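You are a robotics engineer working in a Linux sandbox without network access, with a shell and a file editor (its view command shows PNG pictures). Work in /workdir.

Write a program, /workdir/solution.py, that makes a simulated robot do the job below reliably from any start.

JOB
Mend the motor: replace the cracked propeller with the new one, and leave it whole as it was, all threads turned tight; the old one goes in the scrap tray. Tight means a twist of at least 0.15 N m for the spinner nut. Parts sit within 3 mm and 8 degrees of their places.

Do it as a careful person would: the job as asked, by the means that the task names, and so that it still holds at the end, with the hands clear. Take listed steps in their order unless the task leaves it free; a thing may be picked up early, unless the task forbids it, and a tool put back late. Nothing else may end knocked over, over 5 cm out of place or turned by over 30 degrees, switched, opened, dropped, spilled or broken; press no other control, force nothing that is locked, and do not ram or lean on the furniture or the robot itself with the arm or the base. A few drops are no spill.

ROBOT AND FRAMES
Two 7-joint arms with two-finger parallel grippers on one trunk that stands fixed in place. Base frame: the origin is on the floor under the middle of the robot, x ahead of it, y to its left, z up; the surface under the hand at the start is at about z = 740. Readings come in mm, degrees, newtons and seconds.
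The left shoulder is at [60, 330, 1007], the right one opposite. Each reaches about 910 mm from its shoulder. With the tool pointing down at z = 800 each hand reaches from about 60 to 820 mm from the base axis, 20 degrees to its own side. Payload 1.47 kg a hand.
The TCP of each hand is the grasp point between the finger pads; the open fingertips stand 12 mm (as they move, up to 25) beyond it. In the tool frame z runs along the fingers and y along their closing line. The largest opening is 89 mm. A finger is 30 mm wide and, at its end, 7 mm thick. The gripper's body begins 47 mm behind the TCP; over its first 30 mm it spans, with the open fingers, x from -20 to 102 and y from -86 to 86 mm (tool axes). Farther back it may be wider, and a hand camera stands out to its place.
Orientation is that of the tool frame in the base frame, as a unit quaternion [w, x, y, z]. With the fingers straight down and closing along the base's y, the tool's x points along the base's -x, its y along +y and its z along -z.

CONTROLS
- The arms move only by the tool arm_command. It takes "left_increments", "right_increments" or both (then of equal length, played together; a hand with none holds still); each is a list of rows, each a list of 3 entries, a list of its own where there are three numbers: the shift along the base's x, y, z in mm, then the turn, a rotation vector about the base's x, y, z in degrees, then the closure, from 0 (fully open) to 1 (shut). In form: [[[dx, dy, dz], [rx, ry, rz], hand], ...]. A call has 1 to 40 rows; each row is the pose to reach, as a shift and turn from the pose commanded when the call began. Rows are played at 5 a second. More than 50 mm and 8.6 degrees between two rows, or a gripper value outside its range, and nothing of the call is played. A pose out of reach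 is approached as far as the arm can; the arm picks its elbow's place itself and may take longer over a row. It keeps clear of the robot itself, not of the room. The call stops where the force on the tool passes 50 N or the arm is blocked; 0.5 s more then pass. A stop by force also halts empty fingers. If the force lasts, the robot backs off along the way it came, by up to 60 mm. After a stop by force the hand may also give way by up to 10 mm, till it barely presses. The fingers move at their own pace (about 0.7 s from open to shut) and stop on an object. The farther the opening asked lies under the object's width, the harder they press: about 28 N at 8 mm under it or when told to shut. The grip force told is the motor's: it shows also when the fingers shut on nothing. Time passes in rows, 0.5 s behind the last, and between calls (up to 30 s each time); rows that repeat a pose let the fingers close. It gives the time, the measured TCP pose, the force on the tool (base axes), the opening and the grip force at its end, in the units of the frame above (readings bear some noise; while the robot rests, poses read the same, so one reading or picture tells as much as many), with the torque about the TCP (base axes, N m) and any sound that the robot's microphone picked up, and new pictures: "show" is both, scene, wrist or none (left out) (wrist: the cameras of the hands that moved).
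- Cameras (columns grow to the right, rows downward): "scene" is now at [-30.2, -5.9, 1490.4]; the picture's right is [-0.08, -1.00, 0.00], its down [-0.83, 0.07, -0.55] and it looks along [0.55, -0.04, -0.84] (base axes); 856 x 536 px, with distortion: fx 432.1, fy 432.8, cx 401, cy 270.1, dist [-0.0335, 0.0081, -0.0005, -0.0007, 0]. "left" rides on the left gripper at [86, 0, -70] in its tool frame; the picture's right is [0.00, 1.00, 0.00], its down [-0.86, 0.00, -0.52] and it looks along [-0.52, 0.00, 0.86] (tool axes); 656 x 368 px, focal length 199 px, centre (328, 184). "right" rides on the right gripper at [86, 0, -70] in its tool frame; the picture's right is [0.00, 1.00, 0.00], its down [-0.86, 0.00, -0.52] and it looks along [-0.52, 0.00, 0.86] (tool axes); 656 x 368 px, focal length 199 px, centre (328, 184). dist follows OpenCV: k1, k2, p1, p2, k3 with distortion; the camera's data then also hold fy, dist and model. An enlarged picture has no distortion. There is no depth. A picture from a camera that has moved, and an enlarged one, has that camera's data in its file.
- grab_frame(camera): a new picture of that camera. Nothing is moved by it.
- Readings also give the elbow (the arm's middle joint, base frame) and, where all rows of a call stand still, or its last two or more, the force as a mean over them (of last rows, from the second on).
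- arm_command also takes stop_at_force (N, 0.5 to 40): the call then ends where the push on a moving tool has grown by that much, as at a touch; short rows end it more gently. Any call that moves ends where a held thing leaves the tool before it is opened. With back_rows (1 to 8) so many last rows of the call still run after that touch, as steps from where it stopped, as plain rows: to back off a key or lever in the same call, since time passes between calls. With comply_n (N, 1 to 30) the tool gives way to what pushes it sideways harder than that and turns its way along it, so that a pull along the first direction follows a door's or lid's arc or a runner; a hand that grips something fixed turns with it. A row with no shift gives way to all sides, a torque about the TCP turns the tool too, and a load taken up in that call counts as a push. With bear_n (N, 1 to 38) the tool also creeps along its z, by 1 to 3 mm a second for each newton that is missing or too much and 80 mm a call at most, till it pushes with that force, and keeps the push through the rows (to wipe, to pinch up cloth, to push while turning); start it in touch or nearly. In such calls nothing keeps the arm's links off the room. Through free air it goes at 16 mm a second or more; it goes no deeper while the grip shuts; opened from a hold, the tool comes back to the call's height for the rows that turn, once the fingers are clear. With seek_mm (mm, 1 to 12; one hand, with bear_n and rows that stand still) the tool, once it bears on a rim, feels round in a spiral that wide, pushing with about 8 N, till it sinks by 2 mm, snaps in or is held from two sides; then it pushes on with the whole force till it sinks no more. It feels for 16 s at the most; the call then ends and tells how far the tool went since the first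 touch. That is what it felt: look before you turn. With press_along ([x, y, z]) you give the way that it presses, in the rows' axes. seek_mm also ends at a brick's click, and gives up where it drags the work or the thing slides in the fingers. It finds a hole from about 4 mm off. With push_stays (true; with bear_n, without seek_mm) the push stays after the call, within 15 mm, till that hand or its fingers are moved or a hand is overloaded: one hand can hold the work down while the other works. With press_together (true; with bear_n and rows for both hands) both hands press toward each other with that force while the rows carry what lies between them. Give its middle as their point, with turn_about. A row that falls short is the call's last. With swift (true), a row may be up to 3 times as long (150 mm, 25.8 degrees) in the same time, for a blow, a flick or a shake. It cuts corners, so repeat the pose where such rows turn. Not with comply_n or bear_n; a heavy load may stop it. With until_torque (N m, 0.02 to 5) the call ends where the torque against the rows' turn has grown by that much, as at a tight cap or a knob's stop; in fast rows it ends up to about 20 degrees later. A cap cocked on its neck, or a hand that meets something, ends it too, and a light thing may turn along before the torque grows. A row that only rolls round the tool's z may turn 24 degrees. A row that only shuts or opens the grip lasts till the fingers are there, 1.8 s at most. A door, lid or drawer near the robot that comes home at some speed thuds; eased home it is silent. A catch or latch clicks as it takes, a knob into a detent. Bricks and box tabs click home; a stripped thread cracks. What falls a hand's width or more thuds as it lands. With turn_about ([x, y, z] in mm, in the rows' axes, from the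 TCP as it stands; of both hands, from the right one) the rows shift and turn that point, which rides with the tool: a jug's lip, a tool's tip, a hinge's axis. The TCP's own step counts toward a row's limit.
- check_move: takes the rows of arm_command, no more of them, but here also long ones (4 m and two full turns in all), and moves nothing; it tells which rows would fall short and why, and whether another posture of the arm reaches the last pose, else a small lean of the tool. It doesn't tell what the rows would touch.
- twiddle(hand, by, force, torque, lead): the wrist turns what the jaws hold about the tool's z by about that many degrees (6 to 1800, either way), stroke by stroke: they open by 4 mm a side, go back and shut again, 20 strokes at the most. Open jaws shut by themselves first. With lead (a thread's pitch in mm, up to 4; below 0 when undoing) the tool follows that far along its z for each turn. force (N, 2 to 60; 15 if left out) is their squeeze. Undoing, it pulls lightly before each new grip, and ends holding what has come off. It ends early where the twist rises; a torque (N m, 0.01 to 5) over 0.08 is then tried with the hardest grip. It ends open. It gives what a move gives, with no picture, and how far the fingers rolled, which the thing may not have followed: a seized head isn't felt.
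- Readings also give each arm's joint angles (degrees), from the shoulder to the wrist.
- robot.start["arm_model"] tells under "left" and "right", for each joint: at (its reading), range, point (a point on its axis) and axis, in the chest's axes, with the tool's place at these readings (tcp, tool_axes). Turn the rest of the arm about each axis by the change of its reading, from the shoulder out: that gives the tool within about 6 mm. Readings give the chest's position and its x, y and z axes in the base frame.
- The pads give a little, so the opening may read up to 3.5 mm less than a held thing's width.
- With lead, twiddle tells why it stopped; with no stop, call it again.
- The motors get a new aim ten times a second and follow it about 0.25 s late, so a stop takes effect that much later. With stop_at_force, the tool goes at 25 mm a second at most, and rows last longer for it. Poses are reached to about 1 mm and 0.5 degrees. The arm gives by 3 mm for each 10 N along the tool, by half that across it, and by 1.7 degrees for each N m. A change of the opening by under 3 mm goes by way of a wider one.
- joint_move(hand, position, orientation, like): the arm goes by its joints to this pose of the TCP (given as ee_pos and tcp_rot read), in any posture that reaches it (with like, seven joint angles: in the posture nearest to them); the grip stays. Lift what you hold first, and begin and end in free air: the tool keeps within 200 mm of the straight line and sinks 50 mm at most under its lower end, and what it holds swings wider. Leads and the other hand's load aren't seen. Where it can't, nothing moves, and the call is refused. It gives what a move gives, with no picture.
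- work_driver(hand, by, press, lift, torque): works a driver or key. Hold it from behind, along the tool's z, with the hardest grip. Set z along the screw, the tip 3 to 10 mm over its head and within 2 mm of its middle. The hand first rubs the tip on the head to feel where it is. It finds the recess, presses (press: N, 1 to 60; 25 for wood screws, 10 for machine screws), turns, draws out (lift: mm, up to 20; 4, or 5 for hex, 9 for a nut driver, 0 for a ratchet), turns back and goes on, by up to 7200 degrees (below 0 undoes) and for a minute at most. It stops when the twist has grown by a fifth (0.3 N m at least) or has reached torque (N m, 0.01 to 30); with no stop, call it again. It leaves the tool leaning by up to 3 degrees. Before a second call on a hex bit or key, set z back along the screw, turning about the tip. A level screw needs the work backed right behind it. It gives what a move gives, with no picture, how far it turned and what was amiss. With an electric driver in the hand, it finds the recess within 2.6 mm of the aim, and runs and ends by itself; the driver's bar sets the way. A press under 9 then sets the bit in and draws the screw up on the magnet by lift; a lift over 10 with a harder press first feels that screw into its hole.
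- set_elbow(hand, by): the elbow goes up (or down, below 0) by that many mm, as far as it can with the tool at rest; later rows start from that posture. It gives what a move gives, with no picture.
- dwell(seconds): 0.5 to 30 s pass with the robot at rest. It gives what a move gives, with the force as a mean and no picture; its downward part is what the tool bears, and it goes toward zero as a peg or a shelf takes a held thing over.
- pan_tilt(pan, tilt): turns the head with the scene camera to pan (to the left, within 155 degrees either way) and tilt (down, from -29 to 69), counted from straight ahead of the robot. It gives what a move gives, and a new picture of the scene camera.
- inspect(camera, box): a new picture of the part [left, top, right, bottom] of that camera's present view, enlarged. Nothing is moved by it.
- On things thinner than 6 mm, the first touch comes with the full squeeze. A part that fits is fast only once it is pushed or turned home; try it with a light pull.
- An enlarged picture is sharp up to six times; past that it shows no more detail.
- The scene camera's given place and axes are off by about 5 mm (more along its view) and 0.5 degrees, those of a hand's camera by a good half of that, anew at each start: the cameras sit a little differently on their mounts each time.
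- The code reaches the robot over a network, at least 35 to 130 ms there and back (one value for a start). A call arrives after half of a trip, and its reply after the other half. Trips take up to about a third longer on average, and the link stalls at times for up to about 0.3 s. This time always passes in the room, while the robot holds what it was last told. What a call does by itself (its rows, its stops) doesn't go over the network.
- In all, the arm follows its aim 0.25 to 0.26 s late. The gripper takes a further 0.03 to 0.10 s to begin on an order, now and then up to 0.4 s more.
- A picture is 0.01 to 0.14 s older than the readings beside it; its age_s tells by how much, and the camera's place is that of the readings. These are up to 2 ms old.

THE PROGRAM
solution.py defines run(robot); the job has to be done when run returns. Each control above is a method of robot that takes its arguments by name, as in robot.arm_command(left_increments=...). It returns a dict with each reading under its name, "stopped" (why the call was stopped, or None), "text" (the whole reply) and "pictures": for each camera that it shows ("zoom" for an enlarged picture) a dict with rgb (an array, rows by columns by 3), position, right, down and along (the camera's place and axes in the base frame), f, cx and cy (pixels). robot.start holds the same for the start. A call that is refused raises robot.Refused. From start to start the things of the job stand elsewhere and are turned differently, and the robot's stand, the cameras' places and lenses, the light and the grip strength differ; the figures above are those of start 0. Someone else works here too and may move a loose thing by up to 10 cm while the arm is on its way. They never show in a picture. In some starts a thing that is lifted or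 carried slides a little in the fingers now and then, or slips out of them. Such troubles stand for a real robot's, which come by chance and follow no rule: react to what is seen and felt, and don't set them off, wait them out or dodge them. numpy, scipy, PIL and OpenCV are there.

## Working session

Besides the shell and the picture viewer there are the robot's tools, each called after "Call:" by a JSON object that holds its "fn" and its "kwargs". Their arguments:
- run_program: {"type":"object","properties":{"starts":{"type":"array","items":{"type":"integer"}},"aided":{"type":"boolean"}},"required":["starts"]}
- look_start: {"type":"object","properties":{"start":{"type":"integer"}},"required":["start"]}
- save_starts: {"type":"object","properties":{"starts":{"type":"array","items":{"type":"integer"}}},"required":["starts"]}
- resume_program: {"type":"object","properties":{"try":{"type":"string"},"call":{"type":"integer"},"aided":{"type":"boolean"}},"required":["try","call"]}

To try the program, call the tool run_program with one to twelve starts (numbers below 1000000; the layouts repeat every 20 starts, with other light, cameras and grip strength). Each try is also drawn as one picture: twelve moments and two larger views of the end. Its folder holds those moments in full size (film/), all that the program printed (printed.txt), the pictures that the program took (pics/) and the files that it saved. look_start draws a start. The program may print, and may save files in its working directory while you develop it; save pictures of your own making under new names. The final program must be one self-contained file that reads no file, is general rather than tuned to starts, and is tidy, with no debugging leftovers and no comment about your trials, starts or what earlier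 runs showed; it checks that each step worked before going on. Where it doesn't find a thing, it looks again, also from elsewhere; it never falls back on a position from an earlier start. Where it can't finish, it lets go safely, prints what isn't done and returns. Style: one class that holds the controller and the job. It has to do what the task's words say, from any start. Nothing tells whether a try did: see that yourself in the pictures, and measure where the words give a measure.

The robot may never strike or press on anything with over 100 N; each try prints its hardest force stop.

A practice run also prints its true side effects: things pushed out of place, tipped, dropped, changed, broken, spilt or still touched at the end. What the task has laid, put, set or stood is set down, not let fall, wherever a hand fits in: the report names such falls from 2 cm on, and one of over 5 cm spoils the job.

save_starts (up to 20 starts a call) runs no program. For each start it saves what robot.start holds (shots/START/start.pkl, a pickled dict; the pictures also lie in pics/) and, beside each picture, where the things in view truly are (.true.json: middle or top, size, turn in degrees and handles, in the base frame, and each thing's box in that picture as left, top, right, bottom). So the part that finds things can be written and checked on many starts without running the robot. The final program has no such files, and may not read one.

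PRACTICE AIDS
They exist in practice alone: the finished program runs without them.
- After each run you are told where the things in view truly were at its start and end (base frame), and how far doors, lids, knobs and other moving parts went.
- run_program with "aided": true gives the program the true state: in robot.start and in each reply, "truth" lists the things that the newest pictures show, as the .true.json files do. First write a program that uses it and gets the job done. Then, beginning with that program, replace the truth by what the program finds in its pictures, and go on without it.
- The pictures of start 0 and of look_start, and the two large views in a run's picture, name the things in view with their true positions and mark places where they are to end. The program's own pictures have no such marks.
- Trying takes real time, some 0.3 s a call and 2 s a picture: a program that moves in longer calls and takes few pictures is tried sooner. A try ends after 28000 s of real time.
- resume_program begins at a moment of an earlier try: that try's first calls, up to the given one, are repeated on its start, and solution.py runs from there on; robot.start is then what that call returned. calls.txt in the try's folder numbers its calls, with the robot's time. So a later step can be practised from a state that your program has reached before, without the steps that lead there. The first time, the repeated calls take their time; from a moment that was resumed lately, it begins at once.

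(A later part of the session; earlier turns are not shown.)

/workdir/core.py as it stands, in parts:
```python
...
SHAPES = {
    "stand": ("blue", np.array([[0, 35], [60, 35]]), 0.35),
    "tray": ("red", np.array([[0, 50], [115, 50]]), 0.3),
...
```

```bash
cd /workdir && cat dev_wrap.py build.py off.py ex.py; ls; ls runs
```

```text
import pickle, time
LOG=open('log.txt','w')
np.set_printoptions(suppress=True,linewidth=200,precision=2)
def log(*a): _print(*a,file=LOG,flush=True)
_print=print
def print(*a): _print(*a); log('PRINT',*a)
NAMES={'nut':'spinner nut','tray':'scrap tray','stand':'spinner nut'}
class Dev(PropellerJob):
    n=0; k=0; truth={}; tag=''
    def call(s,control,**a):
        s.k+=1
        try: r=super().call(control,**a)
        except s.robot.Refused as e: log('REFUSED',control,e); raise
        for o in r.get('truth') or []: s.truth[o['name']]=o
        if control in('grab_frame','inspect'): return r
        h=s.hand; y,t=s.attitude(s.axes)
        ex=[l[:420] for l in r['text'].split('\n') if l and not l.startswith(('left_','right_','t:','chest','head pan','truth')) and 'joints allow' not in l]
        log('#%d'%s.k,control if control!='arm_command' else 'mv',{k:v for k,v in a.items() if 'incr' not in k and k not in('hand','position','orientation','like')} or '',h[0],r.get('t'),s.tcp,'y%.1f'%y,t[:2].round(1),'F',r.get(h+'_wrist_force'),'Tz',r.get(h+'_torque',[0]*3)[2],'o',s.opening,r.get(h+'_gripper_force'),'j7',s.state[h+'_joint angles'][6],ex or '')
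        return r
    def develop(s,cam,p):
        s.n+=1; q=dict(p); q['png']=cv2.imencode('.png',q.pop('rgb')[:,:,::-1])[1]
        q.update(truth={o['name']:o for o in s.state.get('truth') or []},hand=s.hand,cam=cam,tcp=s.tcp,R=s.axes,mount=s.mount,shift=s.shift[cam].copy(),cast=s.cast.get(cam),opening=s.opening)
        pickle.dump(q,open('d%03d_%s.pkl'%(s.n,s.tag+('_scene' if cam=='scene' else '')),'wb'))
        log('  pic',s.n,cam,p['rgb'].shape[:2],p['f'])
        return super().develop(cam,p)
    def cmp(s,what,thing,q):
        t=s.truth.get(NAMES.get(thing,thing))
        log('  SEE',what,thing,q,'%.2f'%getattr(s,'score',0),'' if t is None else ('truth',t['centre'],t['yaw'],t['tilt']),'' if t is None or q is None else 'ERR %s %.1f'%((q[:3]-t['centre']).round(1),s.blade_angle(q[3]-t['yaw']))); return q
    def match(s,v,thing,*a): return s.cmp('match',thing,super().match(v,thing,*a))
    def fit_blades(s,v,p): q=s.cmp('fit','new propeller',super().fit_blades(v,p)); log('     q',np.array(getattr(s,'fit',0))); return q
    def find_nut(s,*a): return s.cmp('find','nut',super().find_nut(*a))
    def fit_nut(s,*a): return s.cmp('fit','nut',super().fit_nut(*a))
    def attempt(s,step):
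        s.tag=step.__name__; log('STEP',s.tag); ok=super().attempt(step)
        if s.tag=='locate_motor' and ok:
            t=s.truth.get('spinner nut'); log('AXIS',s.axis,s.blade_yaw,s.table,s.mount,s.shift[s.hand],s.shift['scene'],t and ('ERR',(s.axis-t['centre'])[:2]))
        return ok
def run(robot):
    j=Dev(robot); j.run(); j.call('grab_frame',camera='scene')
    log('END',[(n,t['centre'],t['yaw'],t['tilt']) for n,t in j.truth.items() if n in('spinner nut','new propeller','cracked propeller','scrap tray')])
import sys
src=open('core.py').read()
def rep(a,b):
    global src
    assert a in src,a; src=src.replace(a,b)
rep("        return best[1]","        self.score=best[0]; return best[1]")
rep("        return np.append(points[index], 0) if score[index] >","        self.score=score[index]\n        return np.append(points[index], 0) if score[index] >")
rep("        return pose if np.median","        self.fit=(np.median(np.abs(fit.fun)),fit.x[4],clear.mean())\n        return pose if np.median")
open('solution.py','w').write(src+open('dev_wrap.py').read()+''.join(open(f).read() for f in sys.argv[1:]))
import pickle,json,glob,time,re,numpy as np,cv2,importlib
from ex import load,sheet
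np.set_printoptions(suppress=True,linewidth=200,precision=2)
src=open('core.py').read()
src=src.replace("        return best[1]","        self.score=best[0]; return best[1]").replace("best = (least, None)","best = (0.05, None)").replace("        return np.append(points[index], 0) if score[index] >","        self.score=score[index]; self.smap=(score,points)\n        return np.append(points[index], 0) if score[index] >").replace("        return pose if np.median","        self.fit=(np.median(np.abs(fit.fun)),fit.x[4],clear.mean())\n        return pose if np.median")
exec(src)
class Fake:
    def __init__(s,start): s.start=start
S0=pickle.load(open('shots/0/start.pkl','rb'))
def job(): return PropellerJob(Fake(S0))
def view(j,p,cam):
    if 'tcp' in p:
        j.state[j.hand+'_ee_pos']=p['tcp']; q=Rotation.from_matrix(p['R']).as_quat(); j.state[j.hand+'_tcp_rot']=[q[3],*q[:3]]
    return j.develop(cam,p)
import sys,pickle,cv2,glob,numpy as np
def load(f):
    q=pickle.load(open(f,'rb')); q['rgb']=cv2.imdecode(q['png'],1)[:,:,::-1].copy(); return q
def sheet(ims,cols,out,scale=1.0):
    ims=[cv2.resize(i,None,fx=scale,fy=scale,interpolation=cv2.INTER_AREA) for i in ims]
    H=max(i.shape[0] for i in ims); W=max(i.shape[1] for i in ims); M=np.zeros((-(-len(ims)//cols)*H,cols*W,3),np.uint8)
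    for k,i in enumerate(ims): M[k//cols*H:k//cols*H+i.shape[0],k%cols*W:k%cols*W+i.shape[1]]=i
    cv2.imwrite(out,M[:,:,::-1])
if __name__=='__main__':
    ims=[]
    for f in sys.argv[4:]:
        i=load(f)['rgb']; i=cv2.resize(i,(656,int(656*i.shape[0]/i.shape[1])),interpolation=cv2.INTER_AREA); cv2.putText(i,f[5:-4],(4,16),0,0.6,(255,255,0),2); ims.append(i)
    sheet(ims,int(sys.argv[2]),sys.argv[1],float(sys.argv[3]))
__pycache__
build.py
c1.py
c2.py
c3.py
c4.py
c5.py
c6.py
c7.py
cal0.py
core.py
dev_base.py
dev_wrap.py
ex.py
exp1.py
exp10.py
exp2.py
exp3.py
exp4.py
exp5.py
exp6.py
exp7.py
exp8.py
exp9.py
kin.py
last.sh
mont.py
off.py
per0.py
per1.py
pics
pv.py
pw.py
runs
shots
slides.py
solution.py
start0
summ.sh
t1.py
t2.py
tmp
002_start4
003_start4
004_start4
005_start4
006_start4
007_start4
008_start4
009_start4
010_start4
011_start13
011_start7
012_start13
012_start7
013_start0
013_start1
013_start2
013_start3
013_start5
013_start6
013_start7
013_start8
013_start9
014_start10
014_start11
014_start16
```

```bash
cd /workdir && sed -n 795,870p core.py; grep -E "PRINT|AXIS|END|SEE|seek|rolled|STEP" runs/014_start16/log.txt | cut -c1-330
```

```text
                self.move(bear_n=6)
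                self.release()
        raise RuntimeError("the new propeller does not sit straight")

    def refit_nut(self):
        yaw = 200 if self.hand == "left" else -40
        self.pick_from_table("nut")
        offset = (self.axes.T @ (self.seen["nut"][:3] - self.tcp))[0]
        start = THREAD_START + self.tcp[2] - self.table
        self.carry(self.axis, self.yaw)
        self.carry(self.axis, yaw)
        above = self.axis - offset * self.axes[:, 0]
        for _ in range(3):
            self.settle(self.at(above, start + 9), yaw)
            self.lower(start - 6, step=1)
            self.move(bear_n=8, seek_mm=4)
            if self.tcp[2] < self.table + start + 3:
                break
            self.rise(start + 9, step=5)
        else:
            raise RuntimeError("the nut does not go on the shaft")
        self.held = None
        self.on_shaft.add("nut")
        for _ in range(4):
            if self.twiddle(1080, force=20, torque=TIGHT):
                break
            self.settle(self.at(self.axis, max(self.tcp[2] - self.table, NUT_SEAT + NUT_GRIP)), yaw)
        else:
            raise RuntimeError("the nut does not come tight")
        self.move(opening=NUT_WIDTH + 14, hold=2)
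        if self.feel_top() > self.table + NUT_SEAT + NUT_HEIGHT + 0.7:
            raise RuntimeError("the nut is not home")
        error = self.new_propeller_error()
        if error is None or abs(error[1]) > 6:
            raise RuntimeError("the new propeller has turned")

    # ------------------------------------------------------------------ the job

    def clear_hand(self):
        """After a setback: set down what is held, open the fingers and rise."""
        try:
            if self.held:
                self.set_aside()
            self.move(opening=min(FULL_OPENING, max(self.opening + 10, 40)), hold=3)
            self.rise(LOOK)
        except (RuntimeError, self.robot.Refused) as trouble:
            print("While letting go:", trouble)

    def attempt(self, step):
        for _ in range(4):
            try:
                step()
                return True
            except (RuntimeError, self.robot.Refused) as trouble:
                print("Setback:", trouble)
                self.clear_hand()
        return False

    def run(self):
        steps = [("finding the things", self.survey),
                 ("locating the motor", self.locate_motor),
                 ("taking the nut off", self.remove_nut),
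                 ("scrapping the cracked propeller", self.scrap_old_propeller),
                 ("fitting the new propeller", self.fit_new_propeller),
                 ("screwing the nut on tight", self.refit_nut)]
        while steps and self.attempt(steps[0][1]):
            steps.pop(0)
        self.attempt(self.park)
        print("Not done: " + "; ".join(name for name, _ in steps) if steps else "The motor is mended.")


def run(robot):
    PropellerJob(robot).run()
STEP survey
  SEE match stand [418.   42.  748.2 100. ] 0.44 ('truth', [415.0, 30.0, 822.0], -90.0, 0) ERR [  3.   12.  -73.8] 10.0
  SEE match tray [322.8  19.6 765.   88. ] 0.81 ('truth', [323.0, 17.0, 752.0], 177.0, 0) ERR [-0.2  2.6 13. ] -89.0
  SEE match new propeller [308.8 198.8 746.   20. ] 0.94 ('truth', [304.0, 197.0, 746.0], -161.0, 0) ERR [4.8 1.8 0. ] 1.0
STEP locate_motor
  SEE match stand [413.5  40.5 748.2  92. ] 0.35 ('truth', [415.0, 30.0, 822.0], -90.0, 0) ERR [ -1.5  10.5 -73.8] 2.0
AXIS [414.62  29.9  747.78] 90.04918962091672 739.9 [ 0.68  0.29 -1.26  0.35  0.12 -0.  ] [0.38 0.79 0.16] [3.01 1.31 0.  ] ('ERR', array([-0.38, -0.1 ]))
STEP remove_nut
#39 twiddle {'by': -900, 'force': 25, 'torque': 0.5, 'lead': -1.0} l 138.1 [415.7  30.4 836.7] y210.3 [ 0.  -0.4] F [0.7, 0.1, 0.0] Tz -0.02 o 39.2 0.0 j7 72.6 ['fingers rolled: -900.0', 'strokes: 6']
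#42 twiddle {'by': -900, 'force': 25, 'torque': 0.5, 'lead': -1.0} l 208.2 [414.5  28.8 839.4] y209.4 [0.1 0.1] F [-0.3, 0.0, 0.6] Tz 0.0 o 38.0 0.0 j7 72.2 ['fingers rolled: -900.0', 'strokes: 6']
#46 twiddle {'by': -900, 'force': 25, 'torque': 0.5, 'lead': -1.0} l 238.8 [415.1  30.4 844.7] y289.8 [-0.1 -0.1] F [-0.1, -0.2, 0.0] Tz 0.03 o 25.5 20.0 j7 150.7 ['fingers rolled: -440.0', 'strokes: 3', 'stopped: it has come off its thread and is still held']
STEP scrap_old_propeller
  SEE match cracked propeller [416.12  32.9  799.9   92.  ] 0.61 ('truth', [415.0, 30.0, 800.0], -90.0, 0) ERR [ 1.1  2.9 -0.1] 2.0
  SEE match tray [322.79  18.29 764.9   88.  ] 0.58 ('truth', [323.0, 17.0, 752.0], 177.0, 0) ERR [-0.2  1.3 12.9] -89.0
STEP fit_new_propeller
  SEE match new propeller [304.29 195.99 745.9   20.  ] 0.94 ('truth', [304.0, 197.0, 746.0], -161.0, 0) ERR [ 0.3 -1.  -0.1] 1.0
  SEE match new propeller [302.79 195.99 745.9   20.  ] 0.93 ('truth', [304.0, 197.0, 746.0], -161.0, 0) ERR [-1.2 -1.  -0.1] 1.0
  SEE fit new propeller [304.05 196.64 745.52  19.05] 0.93 ('truth', [304.0, 197.0, 746.0], -161.0, 0) ERR [ 0.1 -0.4 -0.5] 0.1
  SEE match new propeller [415.2  30.3 828.7  90.4] 0.86 ('truth', [415.0, 30.0, 829.0], -90.0, 0) ERR [ 0.2  0.3 -0.3] 0.4
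  SEE fit new propeller [414.76  30.89 828.45  90.7 ] 0.86 ('truth', [415.0, 30.0, 829.0], -90.0, 0) ERR [-0.2  0.9 -0.6] 0.7
  SEE match new propeller [415.2   29.2  827.9   89.92] 0.87 ('truth', [415.0, 29.0, 828.0], -90.0, 0) ERR [ 0.2  0.2 -0.1] -0.1
  SEE fit new propeller [414.97  29.83 827.6   90.18] 0.87 ('truth', [415.0, 29.0, 828.0], -90.0, 0) ERR [-0.   0.8 -0.4] 0.2
  SEE match new propeller [414.62  29.9  799.9   92.  ] 0.82 ('truth', [415.0, 30.0, 800.0], -90.0, 0) ERR [-0.4 -0.1 -0.1] 2.0
  SEE fit new propeller [414.6   29.75 798.84  90.16] 0.82 ('truth', [415.0, 30.0, 800.0], -90.0, 0) ERR [-0.4 -0.2 -1.2] 0.2
STEP refit_nut
  SEE find nut [ 413.3 -160.5  739.9    0. ] 0.32 ('truth', [413.0, -161.0, 755.0], 107.0, 0) ERR [  0.3   0.5 -15.1] 73.0
  SEE find nut [ 413.3 -162.   739.9    0. ] 0.36 ('truth', [413.0, -161.0, 755.0], 107.0, 0) ERR [  0.3  -1.  -15.1] 73.0
  SEE fit nut [ 413.34 -160.06  739.9     0.  ] 0.36 ('truth', [413.0, -161.0, 755.0], 107.0, 0) ERR [  0.3   0.9 -15.1] 73.0
#116 mv {'bear_n': 8, 'seek_mm': 4} l 368.4 [414.5  30.  838.8] y200.1 [-0.3  0.9] F [-0.2, 0.4, -0.7] Tz -0.01 o 25.2 20.3 j7 64.5 ['the left tool went since the first touch: [-0.9, 0.3, -4.1]', 'stopped in row 3 (left hand): it sank and bears again, or is held from two sides; the commanded pose is now the measured one']
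#117 twiddle {'by': 1080, 'force': 20, 'torque': 0.22, 'lead': 1.0} l 430.2 [414.4  29.9 838.3] y19.5 [ 0.5 -0.7] F [-0.5, 0.0, 0.0] Tz -0.01 o 38.3 0.0 j7 -106.7 ['fingers rolled: 1080.0', 'strokes: 7']
#120 twiddle {'by': 1080, 'force': 20, 'torque': 0.22, 'lead': 1.0} l 507.3 [414.8  30.  836.2] y61.3 [0.4 0.6] F [0.7, -0.4, 0.8] Tz -0.01 o 38.3 0.1 j7 -71.8 ['fingers rolled: 1056.0', 'strokes: 8', 'stopped: the twist at the wrist rose to the torque asked for']
  SEE match new propeller [414.62  32.9  799.9   92.  ] 0.64 ('truth', [415.0, 30.0, 800.0], -90.0, 0) ERR [-0.4  2.9 -0.1] 2.0
  SEE fit new propeller [414.39  29.94 798.86  90.18] 0.64 ('truth', [415.0, 30.0, 800.0], -90.0, 0) ERR [-0.6 -0.1 -1.1] 0.2
STEP park
PRINT The motor is mended.
END [('new propeller', [415.0, 30.0, 800.0], -90.0, 0), ('spinner nut', [415.0, 30.0, 822.0], -137.0, 0), ('cracked propeller', [320.0, 20.0, 750.0], -94.0, 0), ('scrap tray', [323.0, 17.0, 752.0], 177.0, 0)]
```

```bash
cd /workdir && python3 - <<'E'
s=open('core.py').read()
s=s.replace('''"stand": ("blue", np.array([[0, 35], [60, 35]]), 0.35),''','''"stand": ("blue", np.array([[0, 35], [60, 35]]), 0.2),''')
open('core.py','w').write(s)
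E
python3 build.py && cat summ.sh last.sh
```

```text
#!/bin/bash
for r in $(ls -dt /workdir/runs/* | head -$1 | sort); do echo $r; grep -E "${2:-HELD|LOST|MOVED|TOUCH|INSERT|SEEK|NUT ON|rolled|END|^joints|out of reach}" $r/log.txt | sed 's/ F .* o / o /; s/spinner nut//; s/cracked propeller//; s/new propeller//' | cut -c1-170; done
#!/bin/bash
cat $(ls -d /workdir/runs/* | tail -1)/log.txt
```

Call:
{"fn": "run_program", "kwargs": {"starts": [100,101,102,103,104,105,106,107,108,109,110,112], "aided": true}}

```text
start 100: the program ran to its end; ended at 535 s after 139 calls; force stops 0; side effects: none; picture: runs/015_start100/film.png
truly, at the start (base frame, mm): new propeller middle [425.0, 166.0, 746.0], turned 122.0 degrees; spinner nut middle [465.0, -20.0, 822.0], turned -90.0 degrees; cracked propeller middle [465.0, -20.0, 800.0], turned -90.0 degrees; scrap top [435.0, -195.0, 744.0], turned -90.0 degrees; plywood rib middle [480.0, -359.0, 763.0], turned -90.0 degrees; plywood rib middle [480.0, -385.0, 763.0], turned -90.0 degrees; end rib middle [480.0, -411.0, 763.0], turned -90.0 degrees; plywood rib middle [480.0, -437.0, 763.0], turned -90.0 degrees; plywood rib middle [480.0, -463.0, 763.0], turned -90.0 degrees; scrap tray middle [435.0, -195.0, 752.0], turned -90.0 degrees; plywood rib middle [480.0, -489.0, 763.0], turned -90.0 degrees; gear cover middle [520.0, 335.0, 751.0], turned -90.0 degrees; leaflet middle [771.0, -78.0, 873.0], turned -102.0 degrees; end rib middle [480.0, -515.0, 763.0], turned -90.0 degrees; servo wheel middle [435.0, 350.0, 745.0], turned -90.0 degrees; plywood rib middle [480.0, -541.0, 763.0], turned -90.0 degrees
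truly, at the end (base frame, mm): new propeller middle [465.0, -19.0, 800.0], turned 90.0 degrees; spinner nut middle [465.0, -20.0, 822.0], turned -111.0 degrees; cracked propeller middle [437.0, -192.0, 750.0], turned 172.0 degrees; scrap top [435.0, -195.0, 744.0], turned -90.0 degrees; plywood rib middle [480.0, -541.0, 763.0], turned -90.0 degrees; end rib middle [480.0, -515.0, 763.0], turned -90.0 degrees; plywood rib middle [480.0, -489.0, 763.0], turned -90.0 degrees; plywood rib middle [480.0, -463.0, 763.0], turned -90.0 degrees; plywood rib middle [480.0, -437.0, 763.0], turned -90.0 degrees; end rib middle [480.0, -411.0, 763.0], turned -90.0 degrees; plywood rib middle [480.0, -385.0, 763.0], turned -90.0 degrees; plywood rib middle [480.0, -359.0, 763.0], turned -90.0 degrees; servo wheel middle [435.0, 350.0, 745.0], turned -90.0 degrees
The motor is mended.

start 101: the program ran to its end; ended at 533 s after 136 calls; force stops 0; side effects: none; picture: runs/015_start101/film.png
truly, at the start (base frame, mm): new propeller middle [476.0, 55.0, 746.0], turned 24.0 degrees; spinner nut middle [465.0, -70.0, 822.0], turned -90.0 degrees; cracked propeller middle [465.0, -70.0, 800.0], turned -90.0 degrees; scrap top [435.0, -245.0, 744.0], turned -90.0 degrees; scrap tray middle [435.0, -245.0, 752.0], turned -90.0 degrees; plywood rib middle [480.0, -409.0, 763.0], turned -90.0 degrees; plywood rib middle [480.0, -435.0, 763.0], turned -90.0 degrees; end rib middle [480.0, -461.0, 763.0], turned -90.0 degrees; plywood rib middle [480.0, -487.0, 763.0], turned -90.0 degrees; plywood rib middle [480.0, -513.0, 763.0], turned -90.0 degrees; plywood rib middle [480.0, -539.0, 763.0], turned -90.0 degrees; servo wheel middle [435.0,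 300.0, 745.0], turned -90.0 degrees; end rib middle [480.0, -565.0, 763.0], turned -90.0 degrees; gear cover middle [520.0, 285.0, 751.0], turned -90.0 degrees
truly, at the end (base frame, mm): new propeller middle [465.0, -69.0, 800.0], turned 89.0 degrees; spinner nut middle [465.0, -70.0, 822.0], turned -109.0 degrees; cracked propeller middle [435.0, -239.0, 750.0], turned 173.0 degrees; scrap top [435.0, -245.0, 744.0], turned -90.0 degrees; plywood rib middle [480.0, -591.0, 763.0], turned -90.0 degrees; end rib middle [480.0, -565.0, 763.0], turned -90.0 degrees; plywood rib middle [480.0, -539.0, 763.0], turned -90.0 degrees; plywood rib middle [480.0, -513.0, 763.0], turned -90.0 degrees; plywood rib middle [480.0, -487.0, 763.0], turned -90.0 degrees; end rib middle [480.0, -461.0, 763.0], turned -90.0 degrees; plywood rib middle [480.0, -435.0, 763.0], turned -90.0 degrees; plywood rib middle [480.0, -409.0, 763.0], turned -90.0 degrees
The motor is mended.

start 102: the program ran to its end; ended at 532 s after 125 calls; force stops 0; side effects: none; picture: runs/015_start102/film.png
truly, at the start (base frame, mm): new propeller middle [495.0, 246.0, 746.0], turned 21.0 degrees; spinner nut middle [465.0, 80.0, 822.0], turned -90.0 degrees; cracked propeller middle [465.0, 80.0, 800.0], turned -90.0 degrees; scrap top [435.0, -95.0, 744.0], turned -90.0 degrees; scrap tray middle [435.0, -95.0, 752.0], turned -90.0 degrees; plywood rib middle [480.0, -259.0, 763.0], turned -90.0 degrees; plywood rib middle [480.0, -285.0, 763.0], turned -90.0 degrees; end rib middle [480.0, -311.0, 763.0], turned -90.0 degrees; plywood rib middle [480.0, -337.0, 763.0], turned -90.0 degrees; leaflet middle [764.0, 21.0, 873.0], turned -104.0 degrees; plywood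 rib middle [480.0, -363.0, 763.0], turned -90.0 degrees; plywood rib middle [480.0, -389.0, 763.0], turned -90.0 degrees; servo wheel middle [435.0, 450.0, 745.0], turned -90.0 degrees; gear cover middle [520.0, 435.0, 751.0], turned -90.0 degrees; end rib middle [480.0, -415.0, 763.0], turned -90.0 degrees; plywood rib middle [480.0, -441.0, 763.0], turned -90.0 degrees
truly, at the end (base frame, mm): new propeller middle [465.0, 80.0, 800.0], turned 90.0 degrees; spinner nut middle [465.0, 80.0, 822.0], turned -139.0 degrees; cracked propeller middle [439.0, -94.0, 750.0], turned 178.0 degrees; scrap top [435.0, -95.0, 744.0], turned -90.0 degrees; plywood rib middle [480.0, -441.0, 763.0], turned -90.0 degrees; servo wheel middle [435.0, 450.0, 745.0], turned -90.0 degrees; end rib middle [480.0, -415.0, 763.0], turned -90.0 degrees; plywood rib middle [480.0, -389.0, 763.0], turned -90.0 degrees; gear cover middle [520.0, 435.0, 751.0], turned -90.0 degrees; plywood rib middle [480.0, -363.0, 763.0], turned -90.0 degrees; plywood rib middle [480.0, -337.0, 763.0], turned -90.0 degrees
The motor is mended.

start 103: the program ran to its end; ended at 545 s after 149 calls; force stops 0; side effects: none; picture: runs/015_start103/film.png
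truly, at the start (base frame, mm): new propeller middle [636.0, 132.0, 746.0], turned -94.0 degrees; spinner nut middle [515.0, -20.0, 822.0], turned -90.0 degrees; cracked propeller middle [515.0, -20.0, 800.0], turned -90.0 degrees; scrap top [485.0, -195.0, 744.0], turned -90.0 degrees; plywood rib middle [530.0, -359.0, 763.0], turned -90.0 degrees; scrap tray middle [485.0, -195.0, 752.0], turned -90.0 degrees; plywood rib middle [530.0, -385.0, 763.0], turned -90.0 degrees; end rib middle [530.0, -411.0, 763.0], turned -90.0 degrees; plywood rib middle [530.0, -437.0, 763.0], turned -90.0 degrees; servo wheel middle [485.0, 350.0, 745.0], turned -90.0 degrees; plywood rib middle [530.0, -463.0, 763.0], turned -90.0 degrees; gear cover middle [570.0, 335.0, 751.0], turned -90.0 degrees; plywood rib middle [530.0, -489.0, 763.0], turned -90.0 degrees; end rib middle [530.0, -515.0, 763.0], turned -90.0 degrees; plywood rib middle [530.0, -541.0, 763.0], turned -90.0 degrees
truly, at the end (base frame, mm): new propeller middle [514.0, -20.0, 800.0], turned -90.0 degrees; spinner nut middle [515.0, -20.0, 822.0], turned -89.0 degrees; cracked propeller middle [484.0, -194.0, 750.0], turned 178.0 degrees; scrap top [485.0, -195.0, 744.0], turned -90.0 degrees; plywood rib middle [530.0, -541.0, 763.0], turned -90.0 degrees; end rib middle [530.0, -515.0, 763.0], turned -90.0 degrees; plywood rib middle [530.0, -489.0, 763.0], turned -90.0 degrees; plywood rib middle [530.0, -463.0, 763.0], turned -90.0 degrees; plywood rib middle [530.0, -437.0, 763.0], turned -90.0 degrees; end rib middle [530.0, -411.0, 763.0], turned -90.0 degrees; plywood rib middle [530.0, -385.0, 763.0], turned -90.0 degrees
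The motor is mended.

start 104: the program ran to its end; ended at 365 s after 116 calls; force stops 0; side effects: none; picture: runs/015_start104/film.png
truly, at the start (base frame, mm): new propeller middle [538.0, 166.0, 746.0], turned 159.0 degrees; spinner nut middle [515.0, -70.0, 822.0], turned -90.0 degrees; cracked propeller middle [515.0, -70.0, 800.0], turned -90.0 degrees; scrap top [485.0, -245.0, 744.0], turned -90.0 degrees; servo wheel middle [485.0, 300.0, 745.0], turned -90.0 degrees; gear cover middle [570.0, 285.0, 751.0], turned -90.0 degrees; scrap tray middle [485.0, -245.0, 752.0], turned -90.0 degrees; plywood rib middle [530.0, -409.0, 763.0], turned -90.0 degrees; plywood rib middle [530.0, -435.0, 763.0], turned -90.0 degrees; end rib middle [530.0, -461.0, 763.0], turned -90.0 degrees; plywood rib middle [530.0, -487.0, 763.0], turned -90.0 degrees
truly, at the end (base frame, mm): new propeller middle [563.0, 216.0, 746.0], turned 158.0 degrees; spinner nut middle [414.0, -70.0, 755.0], turned -160.0 degrees; cracked propeller middle [487.0, -242.0, 750.0], turned -177.0 degrees; scrap top [485.0, -245.0, 744.0], turned -90.0 degrees; gear cover middle [570.0, 285.0, 751.0], turned -90.0 degrees; servo wheel middle [485.0, 300.0, 745.0], turned -90.0 degrees; leaflet middle [764.0, 420.0, 873.0], turned -90.0 degrees; leaflet middle [750.0, -131.0, 873.0], turned -98.0 degrees
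Setback: the arm stopped short: out of reach
Setback: the arm stopped short: out of reach
Setback: the arm stopped short: out of reach
Setback: the arm stopped short: out of reach
Setback: the arm stopped short: out of reach
Setback: the arm stopped short: out of reach
Setback: the arm stopped short: out of reach
Setback: the arm stopped short: out of reach
Not done: fitting the new propeller; screwing the nut on tight

start 105: the program ran to its end; ended at 545 s after 131 calls; force stops 0; side effects: none; picture: runs/015_start105/film.png
truly, at the start (base frame, mm): new propeller middle [368.0, 100.0, 746.0], turned 1.0 degrees; spinner nut middle [465.0, -20.0, 822.0], turned -90.0 degrees; cracked propeller middle [465.0, -20.0, 800.0], turned -90.0 degrees; scrap top [435.0, -195.0, 744.0], turned -90.0 degrees; scrap tray middle [435.0, -195.0, 752.0], turned -90.0 degrees; plywood rib middle [480.0, -359.0, 763.0], turned -90.0 degrees; plywood rib middle [480.0, -385.0, 763.0], turned -90.0 degrees; end rib middle [480.0, -411.0, 763.0], turned -90.0 degrees; plywood rib middle [480.0, -437.0, 763.0], turned -90.0 degrees; plywood rib middle [480.0, -463.0, 763.0], turned -90.0 degrees; leaflet middle [744.0, -52.0, 873.0], turned -106.0 degrees; plywood rib middle [480.0, -489.0, 763.0], turned -90.0 degrees; servo wheel middle [435.0, 350.0, 745.0], turned -90.0 degrees; gear cover middle [520.0, 335.0, 751.0], turned -90.0 degrees; end rib middle [480.0, -515.0, 763.0], turned -90.0 degrees
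truly, at the end (base frame, mm): new propeller middle [465.0, -20.0, 800.0], turned -90.0 degrees; spinner nut middle [465.0, -20.0, 822.0], turned -109.0 degrees; cracked propeller middle [438.0, -192.0, 750.0], turned -175.0 degrees; scrap top [435.0, -195.0, 744.0], turned -90.0 degrees; plywood rib middle [480.0, -541.0, 763.0], turned -90.0 degrees; end rib middle [480.0, -515.0, 763.0], turned -90.0 degrees; plywood rib middle [480.0, -489.0, 763.0], turned -90.0 degrees; plywood rib middle [480.0, -463.0, 763.0], turned -90.0 degrees; plywood rib middle [480.0, -437.0, 763.0], turned -90.0 degrees; end rib middle [480.0, -411.0, 763.0], turned -90.0 degrees; plywood rib middle [480.0, -385.0, 763.0], turned -90.0 degrees; plywood rib middle [480.0, -359.0, 763.0], turned -90.0 degrees; servo wheel middle [435.0, 350.0, 745.0], turned -90.0 degrees
The motor is mended.

start 106: the program ran to its end; ended at 545 s after 145 calls; force stops 0; side effects: none; picture: runs/015_start106/film.png
truly, at the start (base frame, mm): new propeller middle [565.0, 208.0, 746.0], turned 146.0 degrees; spinner nut middle [515.0, 30.0, 822.0], turned -90.0 degrees; cracked propeller middle [515.0, 30.0, 800.0], turned -90.0 degrees; scrap top [485.0, -145.0, 744.0], turned -90.0 degrees; scrap tray middle [485.0, -145.0, 752.0], turned -90.0 degrees; plywood rib middle [530.0, -309.0, 763.0], turned -90.0 degrees; plywood rib middle [530.0, -335.0, 763.0], turned -90.0 degrees; end rib middle [530.0, -361.0, 763.0], turned -90.0 degrees; plywood rib middle [530.0, -387.0, 763.0], turned -90.0 degrees; plywood rib middle [530.0, -413.0, 763.0], turned -90.0 degrees; plywood rib middle [530.0, -439.0, 763.0], turned -90.0 degrees; servo wheel middle [485.0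, 400.0, 745.0], turned -90.0 degrees; gear cover middle [570.0, 385.0, 751.0], turned -90.0 degrees; end rib middle [530.0, -465.0, 763.0], turned -90.0 degrees; plywood rib middle [530.0, -491.0, 763.0], turned -90.0 degrees
truly, at the end (base frame, mm): new propeller middle [516.0, 30.0, 800.0], turned 89.0 degrees; spinner nut middle [515.0, 30.0, 822.0], turned -89.0 degrees; cracked propeller middle [486.0, -143.0, 750.0], turned 179.0 degrees; scrap top [485.0, -145.0, 744.0], turned -90.0 degrees; plywood rib middle [530.0, -491.0, 763.0], turned -90.0 degrees; end rib middle [530.0, -465.0, 763.0], turned -90.0 degrees; plywood rib middle [530.0, -439.0, 763.0], turned -90.0 degrees; plywood rib middle [530.0, -413.0, 763.0], turned -90.0 degrees; servo wheel middle [485.0, 400.0, 745.0], turned -90.0 degrees; plywood rib middle [530.0, -387.0, 763.0], turned -90.0 degrees
The motor is mended.

start 107: the program ran to its end; ended at 546 s after 153 calls; force stops 0; side effects: none; picture: runs/015_start107/film.png
truly, at the start (base frame, mm): new propeller middle [483.0, -37.0, 746.0], turned -86.0 degrees; spinner nut middle [415.0, -20.0, 822.0], turned -90.0 degrees; cracked propeller middle [415.0, -20.0, 800.0], turned -90.0 degrees; scrap top [385.0, -195.0, 744.0], turned -90.0 degrees; scrap tray middle [385.0, -195.0, 752.0], turned -90.0 degrees; leaflet middle [623.0, -69.0, 873.0], turned -91.0 degrees; gear cover middle [470.0, 335.0, 751.0], turned -90.0 degrees; servo wheel middle [385.0, 350.0, 745.0], turned -90.0 degrees; plywood rib middle [430.0, -359.0, 763.0], turned -90.0 degrees; plywood rib middle [430.0, -385.0, 763.0], turned -90.0 degrees; end rib middle [430.0, -411.0, 763.0], turned -90.0 degrees;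 plywood rib middle [430.0, -437.0, 763.0], turned -90.0 degrees
truly, at the end (base frame, mm): new propeller middle [415.0, -20.0, 800.0], turned -90.0 degrees; spinner nut middle [415.0, -20.0, 822.0], turned -108.0 degrees; cracked propeller middle [390.0, -191.0, 750.0], turned -178.0 degrees; scrap top [385.0, -195.0, 744.0], turned -90.0 degrees; plywood rib middle [430.0, -541.0, 763.0], turned -90.0 degrees; end rib middle [430.0, -515.0, 763.0], turned -90.0 degrees; plywood rib middle [430.0, -489.0, 763.0], turned -90.0 degrees; plywood rib middle [430.0, -463.0, 763.0], turned -90.0 degrees; plywood rib middle [430.0, -437.0, 763.0], turned -90.0 degrees; end rib middle [430.0, -411.0, 763.0], turned -90.0 degrees; plywood rib middle [430.0, -385.0, 763.0], turned -90.0 degrees; plywood rib middle [430.0, -359.0, 763.0], turned -90.0 degrees; servo wheel middle [385.0, 350.0, 745.0], turned -90.0 degrees; leaflet middle [664.0, 470.0, 873.0], turned -90.0 degrees
The motor is mended.

start 108: the program ran to its end; ended at 539 s after 137 calls; force stops 0; side effects: none; picture: runs/015_start108/film.png
truly, at the start (base frame, mm): new propeller middle [561.0, 36.0, 746.0], turned 53.0 degrees; spinner nut middle [465.0, 30.0, 822.0], turned -90.0 degrees; cracked propeller middle [465.0, 30.0, 800.0], turned -90.0 degrees; scrap top [435.0, -145.0, 744.0], turned -90.0 degrees; scrap tray middle [435.0, -145.0, 752.0], turned -90.0 degrees; plywood rib middle [480.0, -309.0, 763.0], turned -90.0 degrees; plywood rib middle [480.0, -335.0, 763.0], turned -90.0 degrees; end rib middle [480.0, -361.0, 763.0], turned -90.0 degrees; plywood rib middle [480.0, -387.0, 763.0], turned -90.0 degrees; servo wheel middle [435.0, 400.0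, 745.0], turned -90.0 degrees; plywood rib middle [480.0, -413.0, 763.0], turned -90.0 degrees; gear cover middle [520.0, 385.0, 751.0], turned -90.0 degrees; plywood rib middle [480.0, -439.0, 763.0], turned -90.0 degrees
truly, at the end (base frame, mm): new propeller middle [465.0, 30.0, 800.0], turned 90.0 degrees; spinner nut middle [465.0, 30.0, 822.0], turned -88.0 degrees; cracked propeller middle [437.0, -146.0, 750.0], turned 178.0 degrees; scrap top [435.0, -145.0, 744.0], turned -90.0 degrees; plywood rib middle [480.0, -491.0, 763.0], turned -90.0 degrees; end rib middle [480.0, -465.0, 763.0], turned -90.0 degrees; plywood rib middle [480.0, -439.0, 763.0], turned -90.0 degrees; plywood rib middle [480.0, -413.0, 763.0], turned -90.0 degrees; servo wheel middle [435.0, 400.0, 745.0], turned -90.0 degrees; plywood rib middle [480.0, -387.0, 763.0], turned -90.0 degrees; end rib middle [480.0, -361.0, 763.0], turned -90.0 degrees; plywood rib middle [480.0, -335.0, 763.0], turned -90.0 degrees; gear cover middle [520.0, 385.0, 751.0], turned -90.0 degrees
The motor is mended.

start 109: the program ran to its end; ended at 544 s after 144 calls; force stops 0; side effects: none; picture: runs/015_start109/film.png
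truly, at the start (base frame, mm): new propeller middle [418.0, -149.0, 746.0], turned 139.0 degrees; spinner nut middle [515.0, -120.0, 822.0], turned -90.0 degrees; cracked propeller middle [515.0, -120.0, 800.0], turned -90.0 degrees; scrap top [485.0, -295.0, 744.0], turned -90.0 degrees; plywood rib middle [530.0, -459.0, 763.0], turned -90.0 degrees; plywood rib middle [530.0, -485.0, 763.0], turned -90.0 degrees; end rib middle [530.0, -511.0, 763.0], turned -90.0 degrees; plywood rib middle [530.0, -537.0, 763.0], turned -90.0 degrees; plywood rib middle [530.0, -563.0, 763.0], turned -90.0 degrees; gear cover middle [570.0, 235.0, 751.0], turned -90.0 degrees; plywood rib middle [530.0, -589.0, 763.0], turned -90.0 degrees; servo wheel middle [485.0, 250.0, 745.0], turned -90.0 degrees; end rib middle [530.0, -615.0, 763.0], turned -90.0 degrees; scrap tray middle [485.0, -295.0, 752.0], turned -90.0 degrees; plywood rib middle [530.0, -641.0, 763.0], turned -90.0 degrees; leaflet middle [802.0, -199.0, 873.0], turned -98.0 degrees
truly, at the end (base frame, mm): new propeller middle [515.0, -119.0, 800.0], turned 90.0 degrees; spinner nut middle [515.0, -120.0, 822.0], turned -120.0 degrees; cracked propeller middle [486.0, -293.0, 750.0], turned -178.0 degrees; scrap top [485.0, -295.0, 744.0], turned -90.0 degrees; plywood rib middle [530.0, -589.0, 763.0], turned -90.0 degrees; plywood rib middle [530.0, -563.0, 763.0], turned -90.0 degrees; end rib middle [530.0, -615.0, 763.0], turned -90.0 degrees; plywood rib middle [530.0, -537.0, 763.0], turned -90.0 degrees; plywood rib middle [530.0, -641.0, 763.0], turned -90.0 degrees; end rib middle [530.0, -511.0, 763.0], turned -90.0 degrees; plywood rib middle [530.0, -485.0, 763.0], turned -90.0 degrees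; plywood rib middle [530.0, -459.0, 763.0], turned -90.0 degrees
The motor is mended.

start 110: the program ran to its end; ended at 541 s after 133 calls; force stops 0; side effects: none; picture: runs/015_start110/film.png
truly, at the start (base frame, mm): new propeller middle [323.0, 150.0, 746.0], turned -149.0 degrees; spinner nut middle [415.0, -20.0, 822.0], turned -90.0 degrees; cracked propeller middle [415.0, -20.0, 800.0], turned -90.0 degrees; scrap top [385.0, -195.0, 744.0], turned -90.0 degrees; scrap tray middle [385.0, -195.0, 752.0], turned -90.0 degrees; plywood rib middle [430.0, -359.0, 763.0], turned -90.0 degrees; plywood rib middle [430.0, -385.0, 763.0], turned -90.0 degrees; gear cover middle [470.0, 335.0, 751.0], turned -90.0 degrees; servo wheel middle [385.0, 350.0, 745.0], turned -90.0 degrees; end rib middle [430.0, -411.0, 763.0], turned -90.0 degrees; plywood rib middle [430.0, -437.0, 763.0], turned -90.0 degrees
truly, at the end (base frame, mm): new propeller middle [415.0, -19.0, 800.0], turned -90.0 degrees; spinner nut middle [415.0, -20.0, 822.0], turned -106.0 degrees; cracked propeller middle [388.0, -194.0, 750.0], turned -177.0 degrees; scrap top [385.0, -195.0, 744.0], turned -90.0 degrees; plywood rib middle [430.0, -541.0, 763.0], turned -90.0 degrees; end rib middle [430.0, -515.0, 763.0], turned -90.0 degrees; plywood rib middle [430.0, -489.0, 763.0], turned -90.0 degrees; plywood rib middle [430.0, -463.0, 763.0], turned -90.0 degrees; plywood rib middle [430.0, -437.0, 763.0], turned -90.0 degrees; end rib middle [430.0, -411.0, 763.0], turned -90.0 degrees; plywood rib middle [430.0, -385.0, 763.0], turned -90.0 degrees; plywood rib middle [430.0, -359.0, 763.0], turned -90.0 degrees; servo wheel middle [385.0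, 350.0, 745.0], turned -90.0 degrees; leaflet middle [664.0, 470.0, 873.0], turned -90.0 degrees
The motor is mended.

start 112: the program ran to its end; ended at 289 s after 68 calls; force stops 0; side effects: none; picture: runs/015_start112/film.png
truly, at the start (base frame, mm): new propeller middle [390.0, 128.0, 746.0], turned -174.0 degrees; spinner nut middle [415.0, -70.0, 822.0], turned -90.0 degrees; cracked propeller middle [415.0, -70.0, 800.0], turned -90.0 degrees; scrap top [385.0, -245.0, 744.0], turned -90.0 degrees; scrap tray middle [385.0, -245.0, 752.0], turned -90.0 degrees; plywood rib middle [430.0, -409.0, 763.0], turned -90.0 degrees; plywood rib middle [430.0, -435.0, 763.0], turned -90.0 degrees; end rib middle [430.0, -461.0, 763.0], turned -90.0 degrees; leaflet middle [715.0, -135.0, 873.0], turned -88.0 degrees; gear cover middle [470.0, 285.0, 751.0], turned -90.0 degrees; plywood rib middle [430.0, -487.0, 763.0], turned -90.0 degrees; servo wheel middle [385.0, 300.0, 745.0], turned -90.0 degrees; plywood rib middle [430.0, -513.0, 763.0], turned -90.0 degrees
truly, at the end (base frame, mm): new propeller middle [390.0, 128.0, 746.0], turned -174.0 degrees; spinner nut middle [350.0, 42.0, 752.0], turned -63.0 degrees; cracked propeller middle [415.0, -70.0, 800.0], turned -90.0 degrees; scrap top [385.0, -245.0, 744.0], turned -90.0 degrees; plywood rib middle [430.0, -591.0, 763.0], turned -90.0 degrees; end rib middle [430.0, -565.0, 763.0], turned -90.0 degrees; plywood rib middle [430.0, -539.0, 763.0], turned -90.0 degrees; plywood rib middle [430.0, -513.0, 763.0], turned -90.0 degrees; plywood rib middle [430.0, -487.0, 763.0], turned -90.0 degrees; end rib middle [430.0, -461.0, 763.0], turned -90.0 degrees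; plywood rib middle [430.0, -435.0, 763.0], turned -90.0 degrees; plywood rib middle [430.0, -409.0, 763.0], turned -90.0 degrees
Setback: the nut slipped out of the fingers
Setback: no nut is felt on the shaft
Setback: no nut is felt on the shaft
Setback: no nut is felt on the shaft
Not done: taking the nut off; scrapping the cracked propeller; fitting the new propeller; screwing the nut on tight
```

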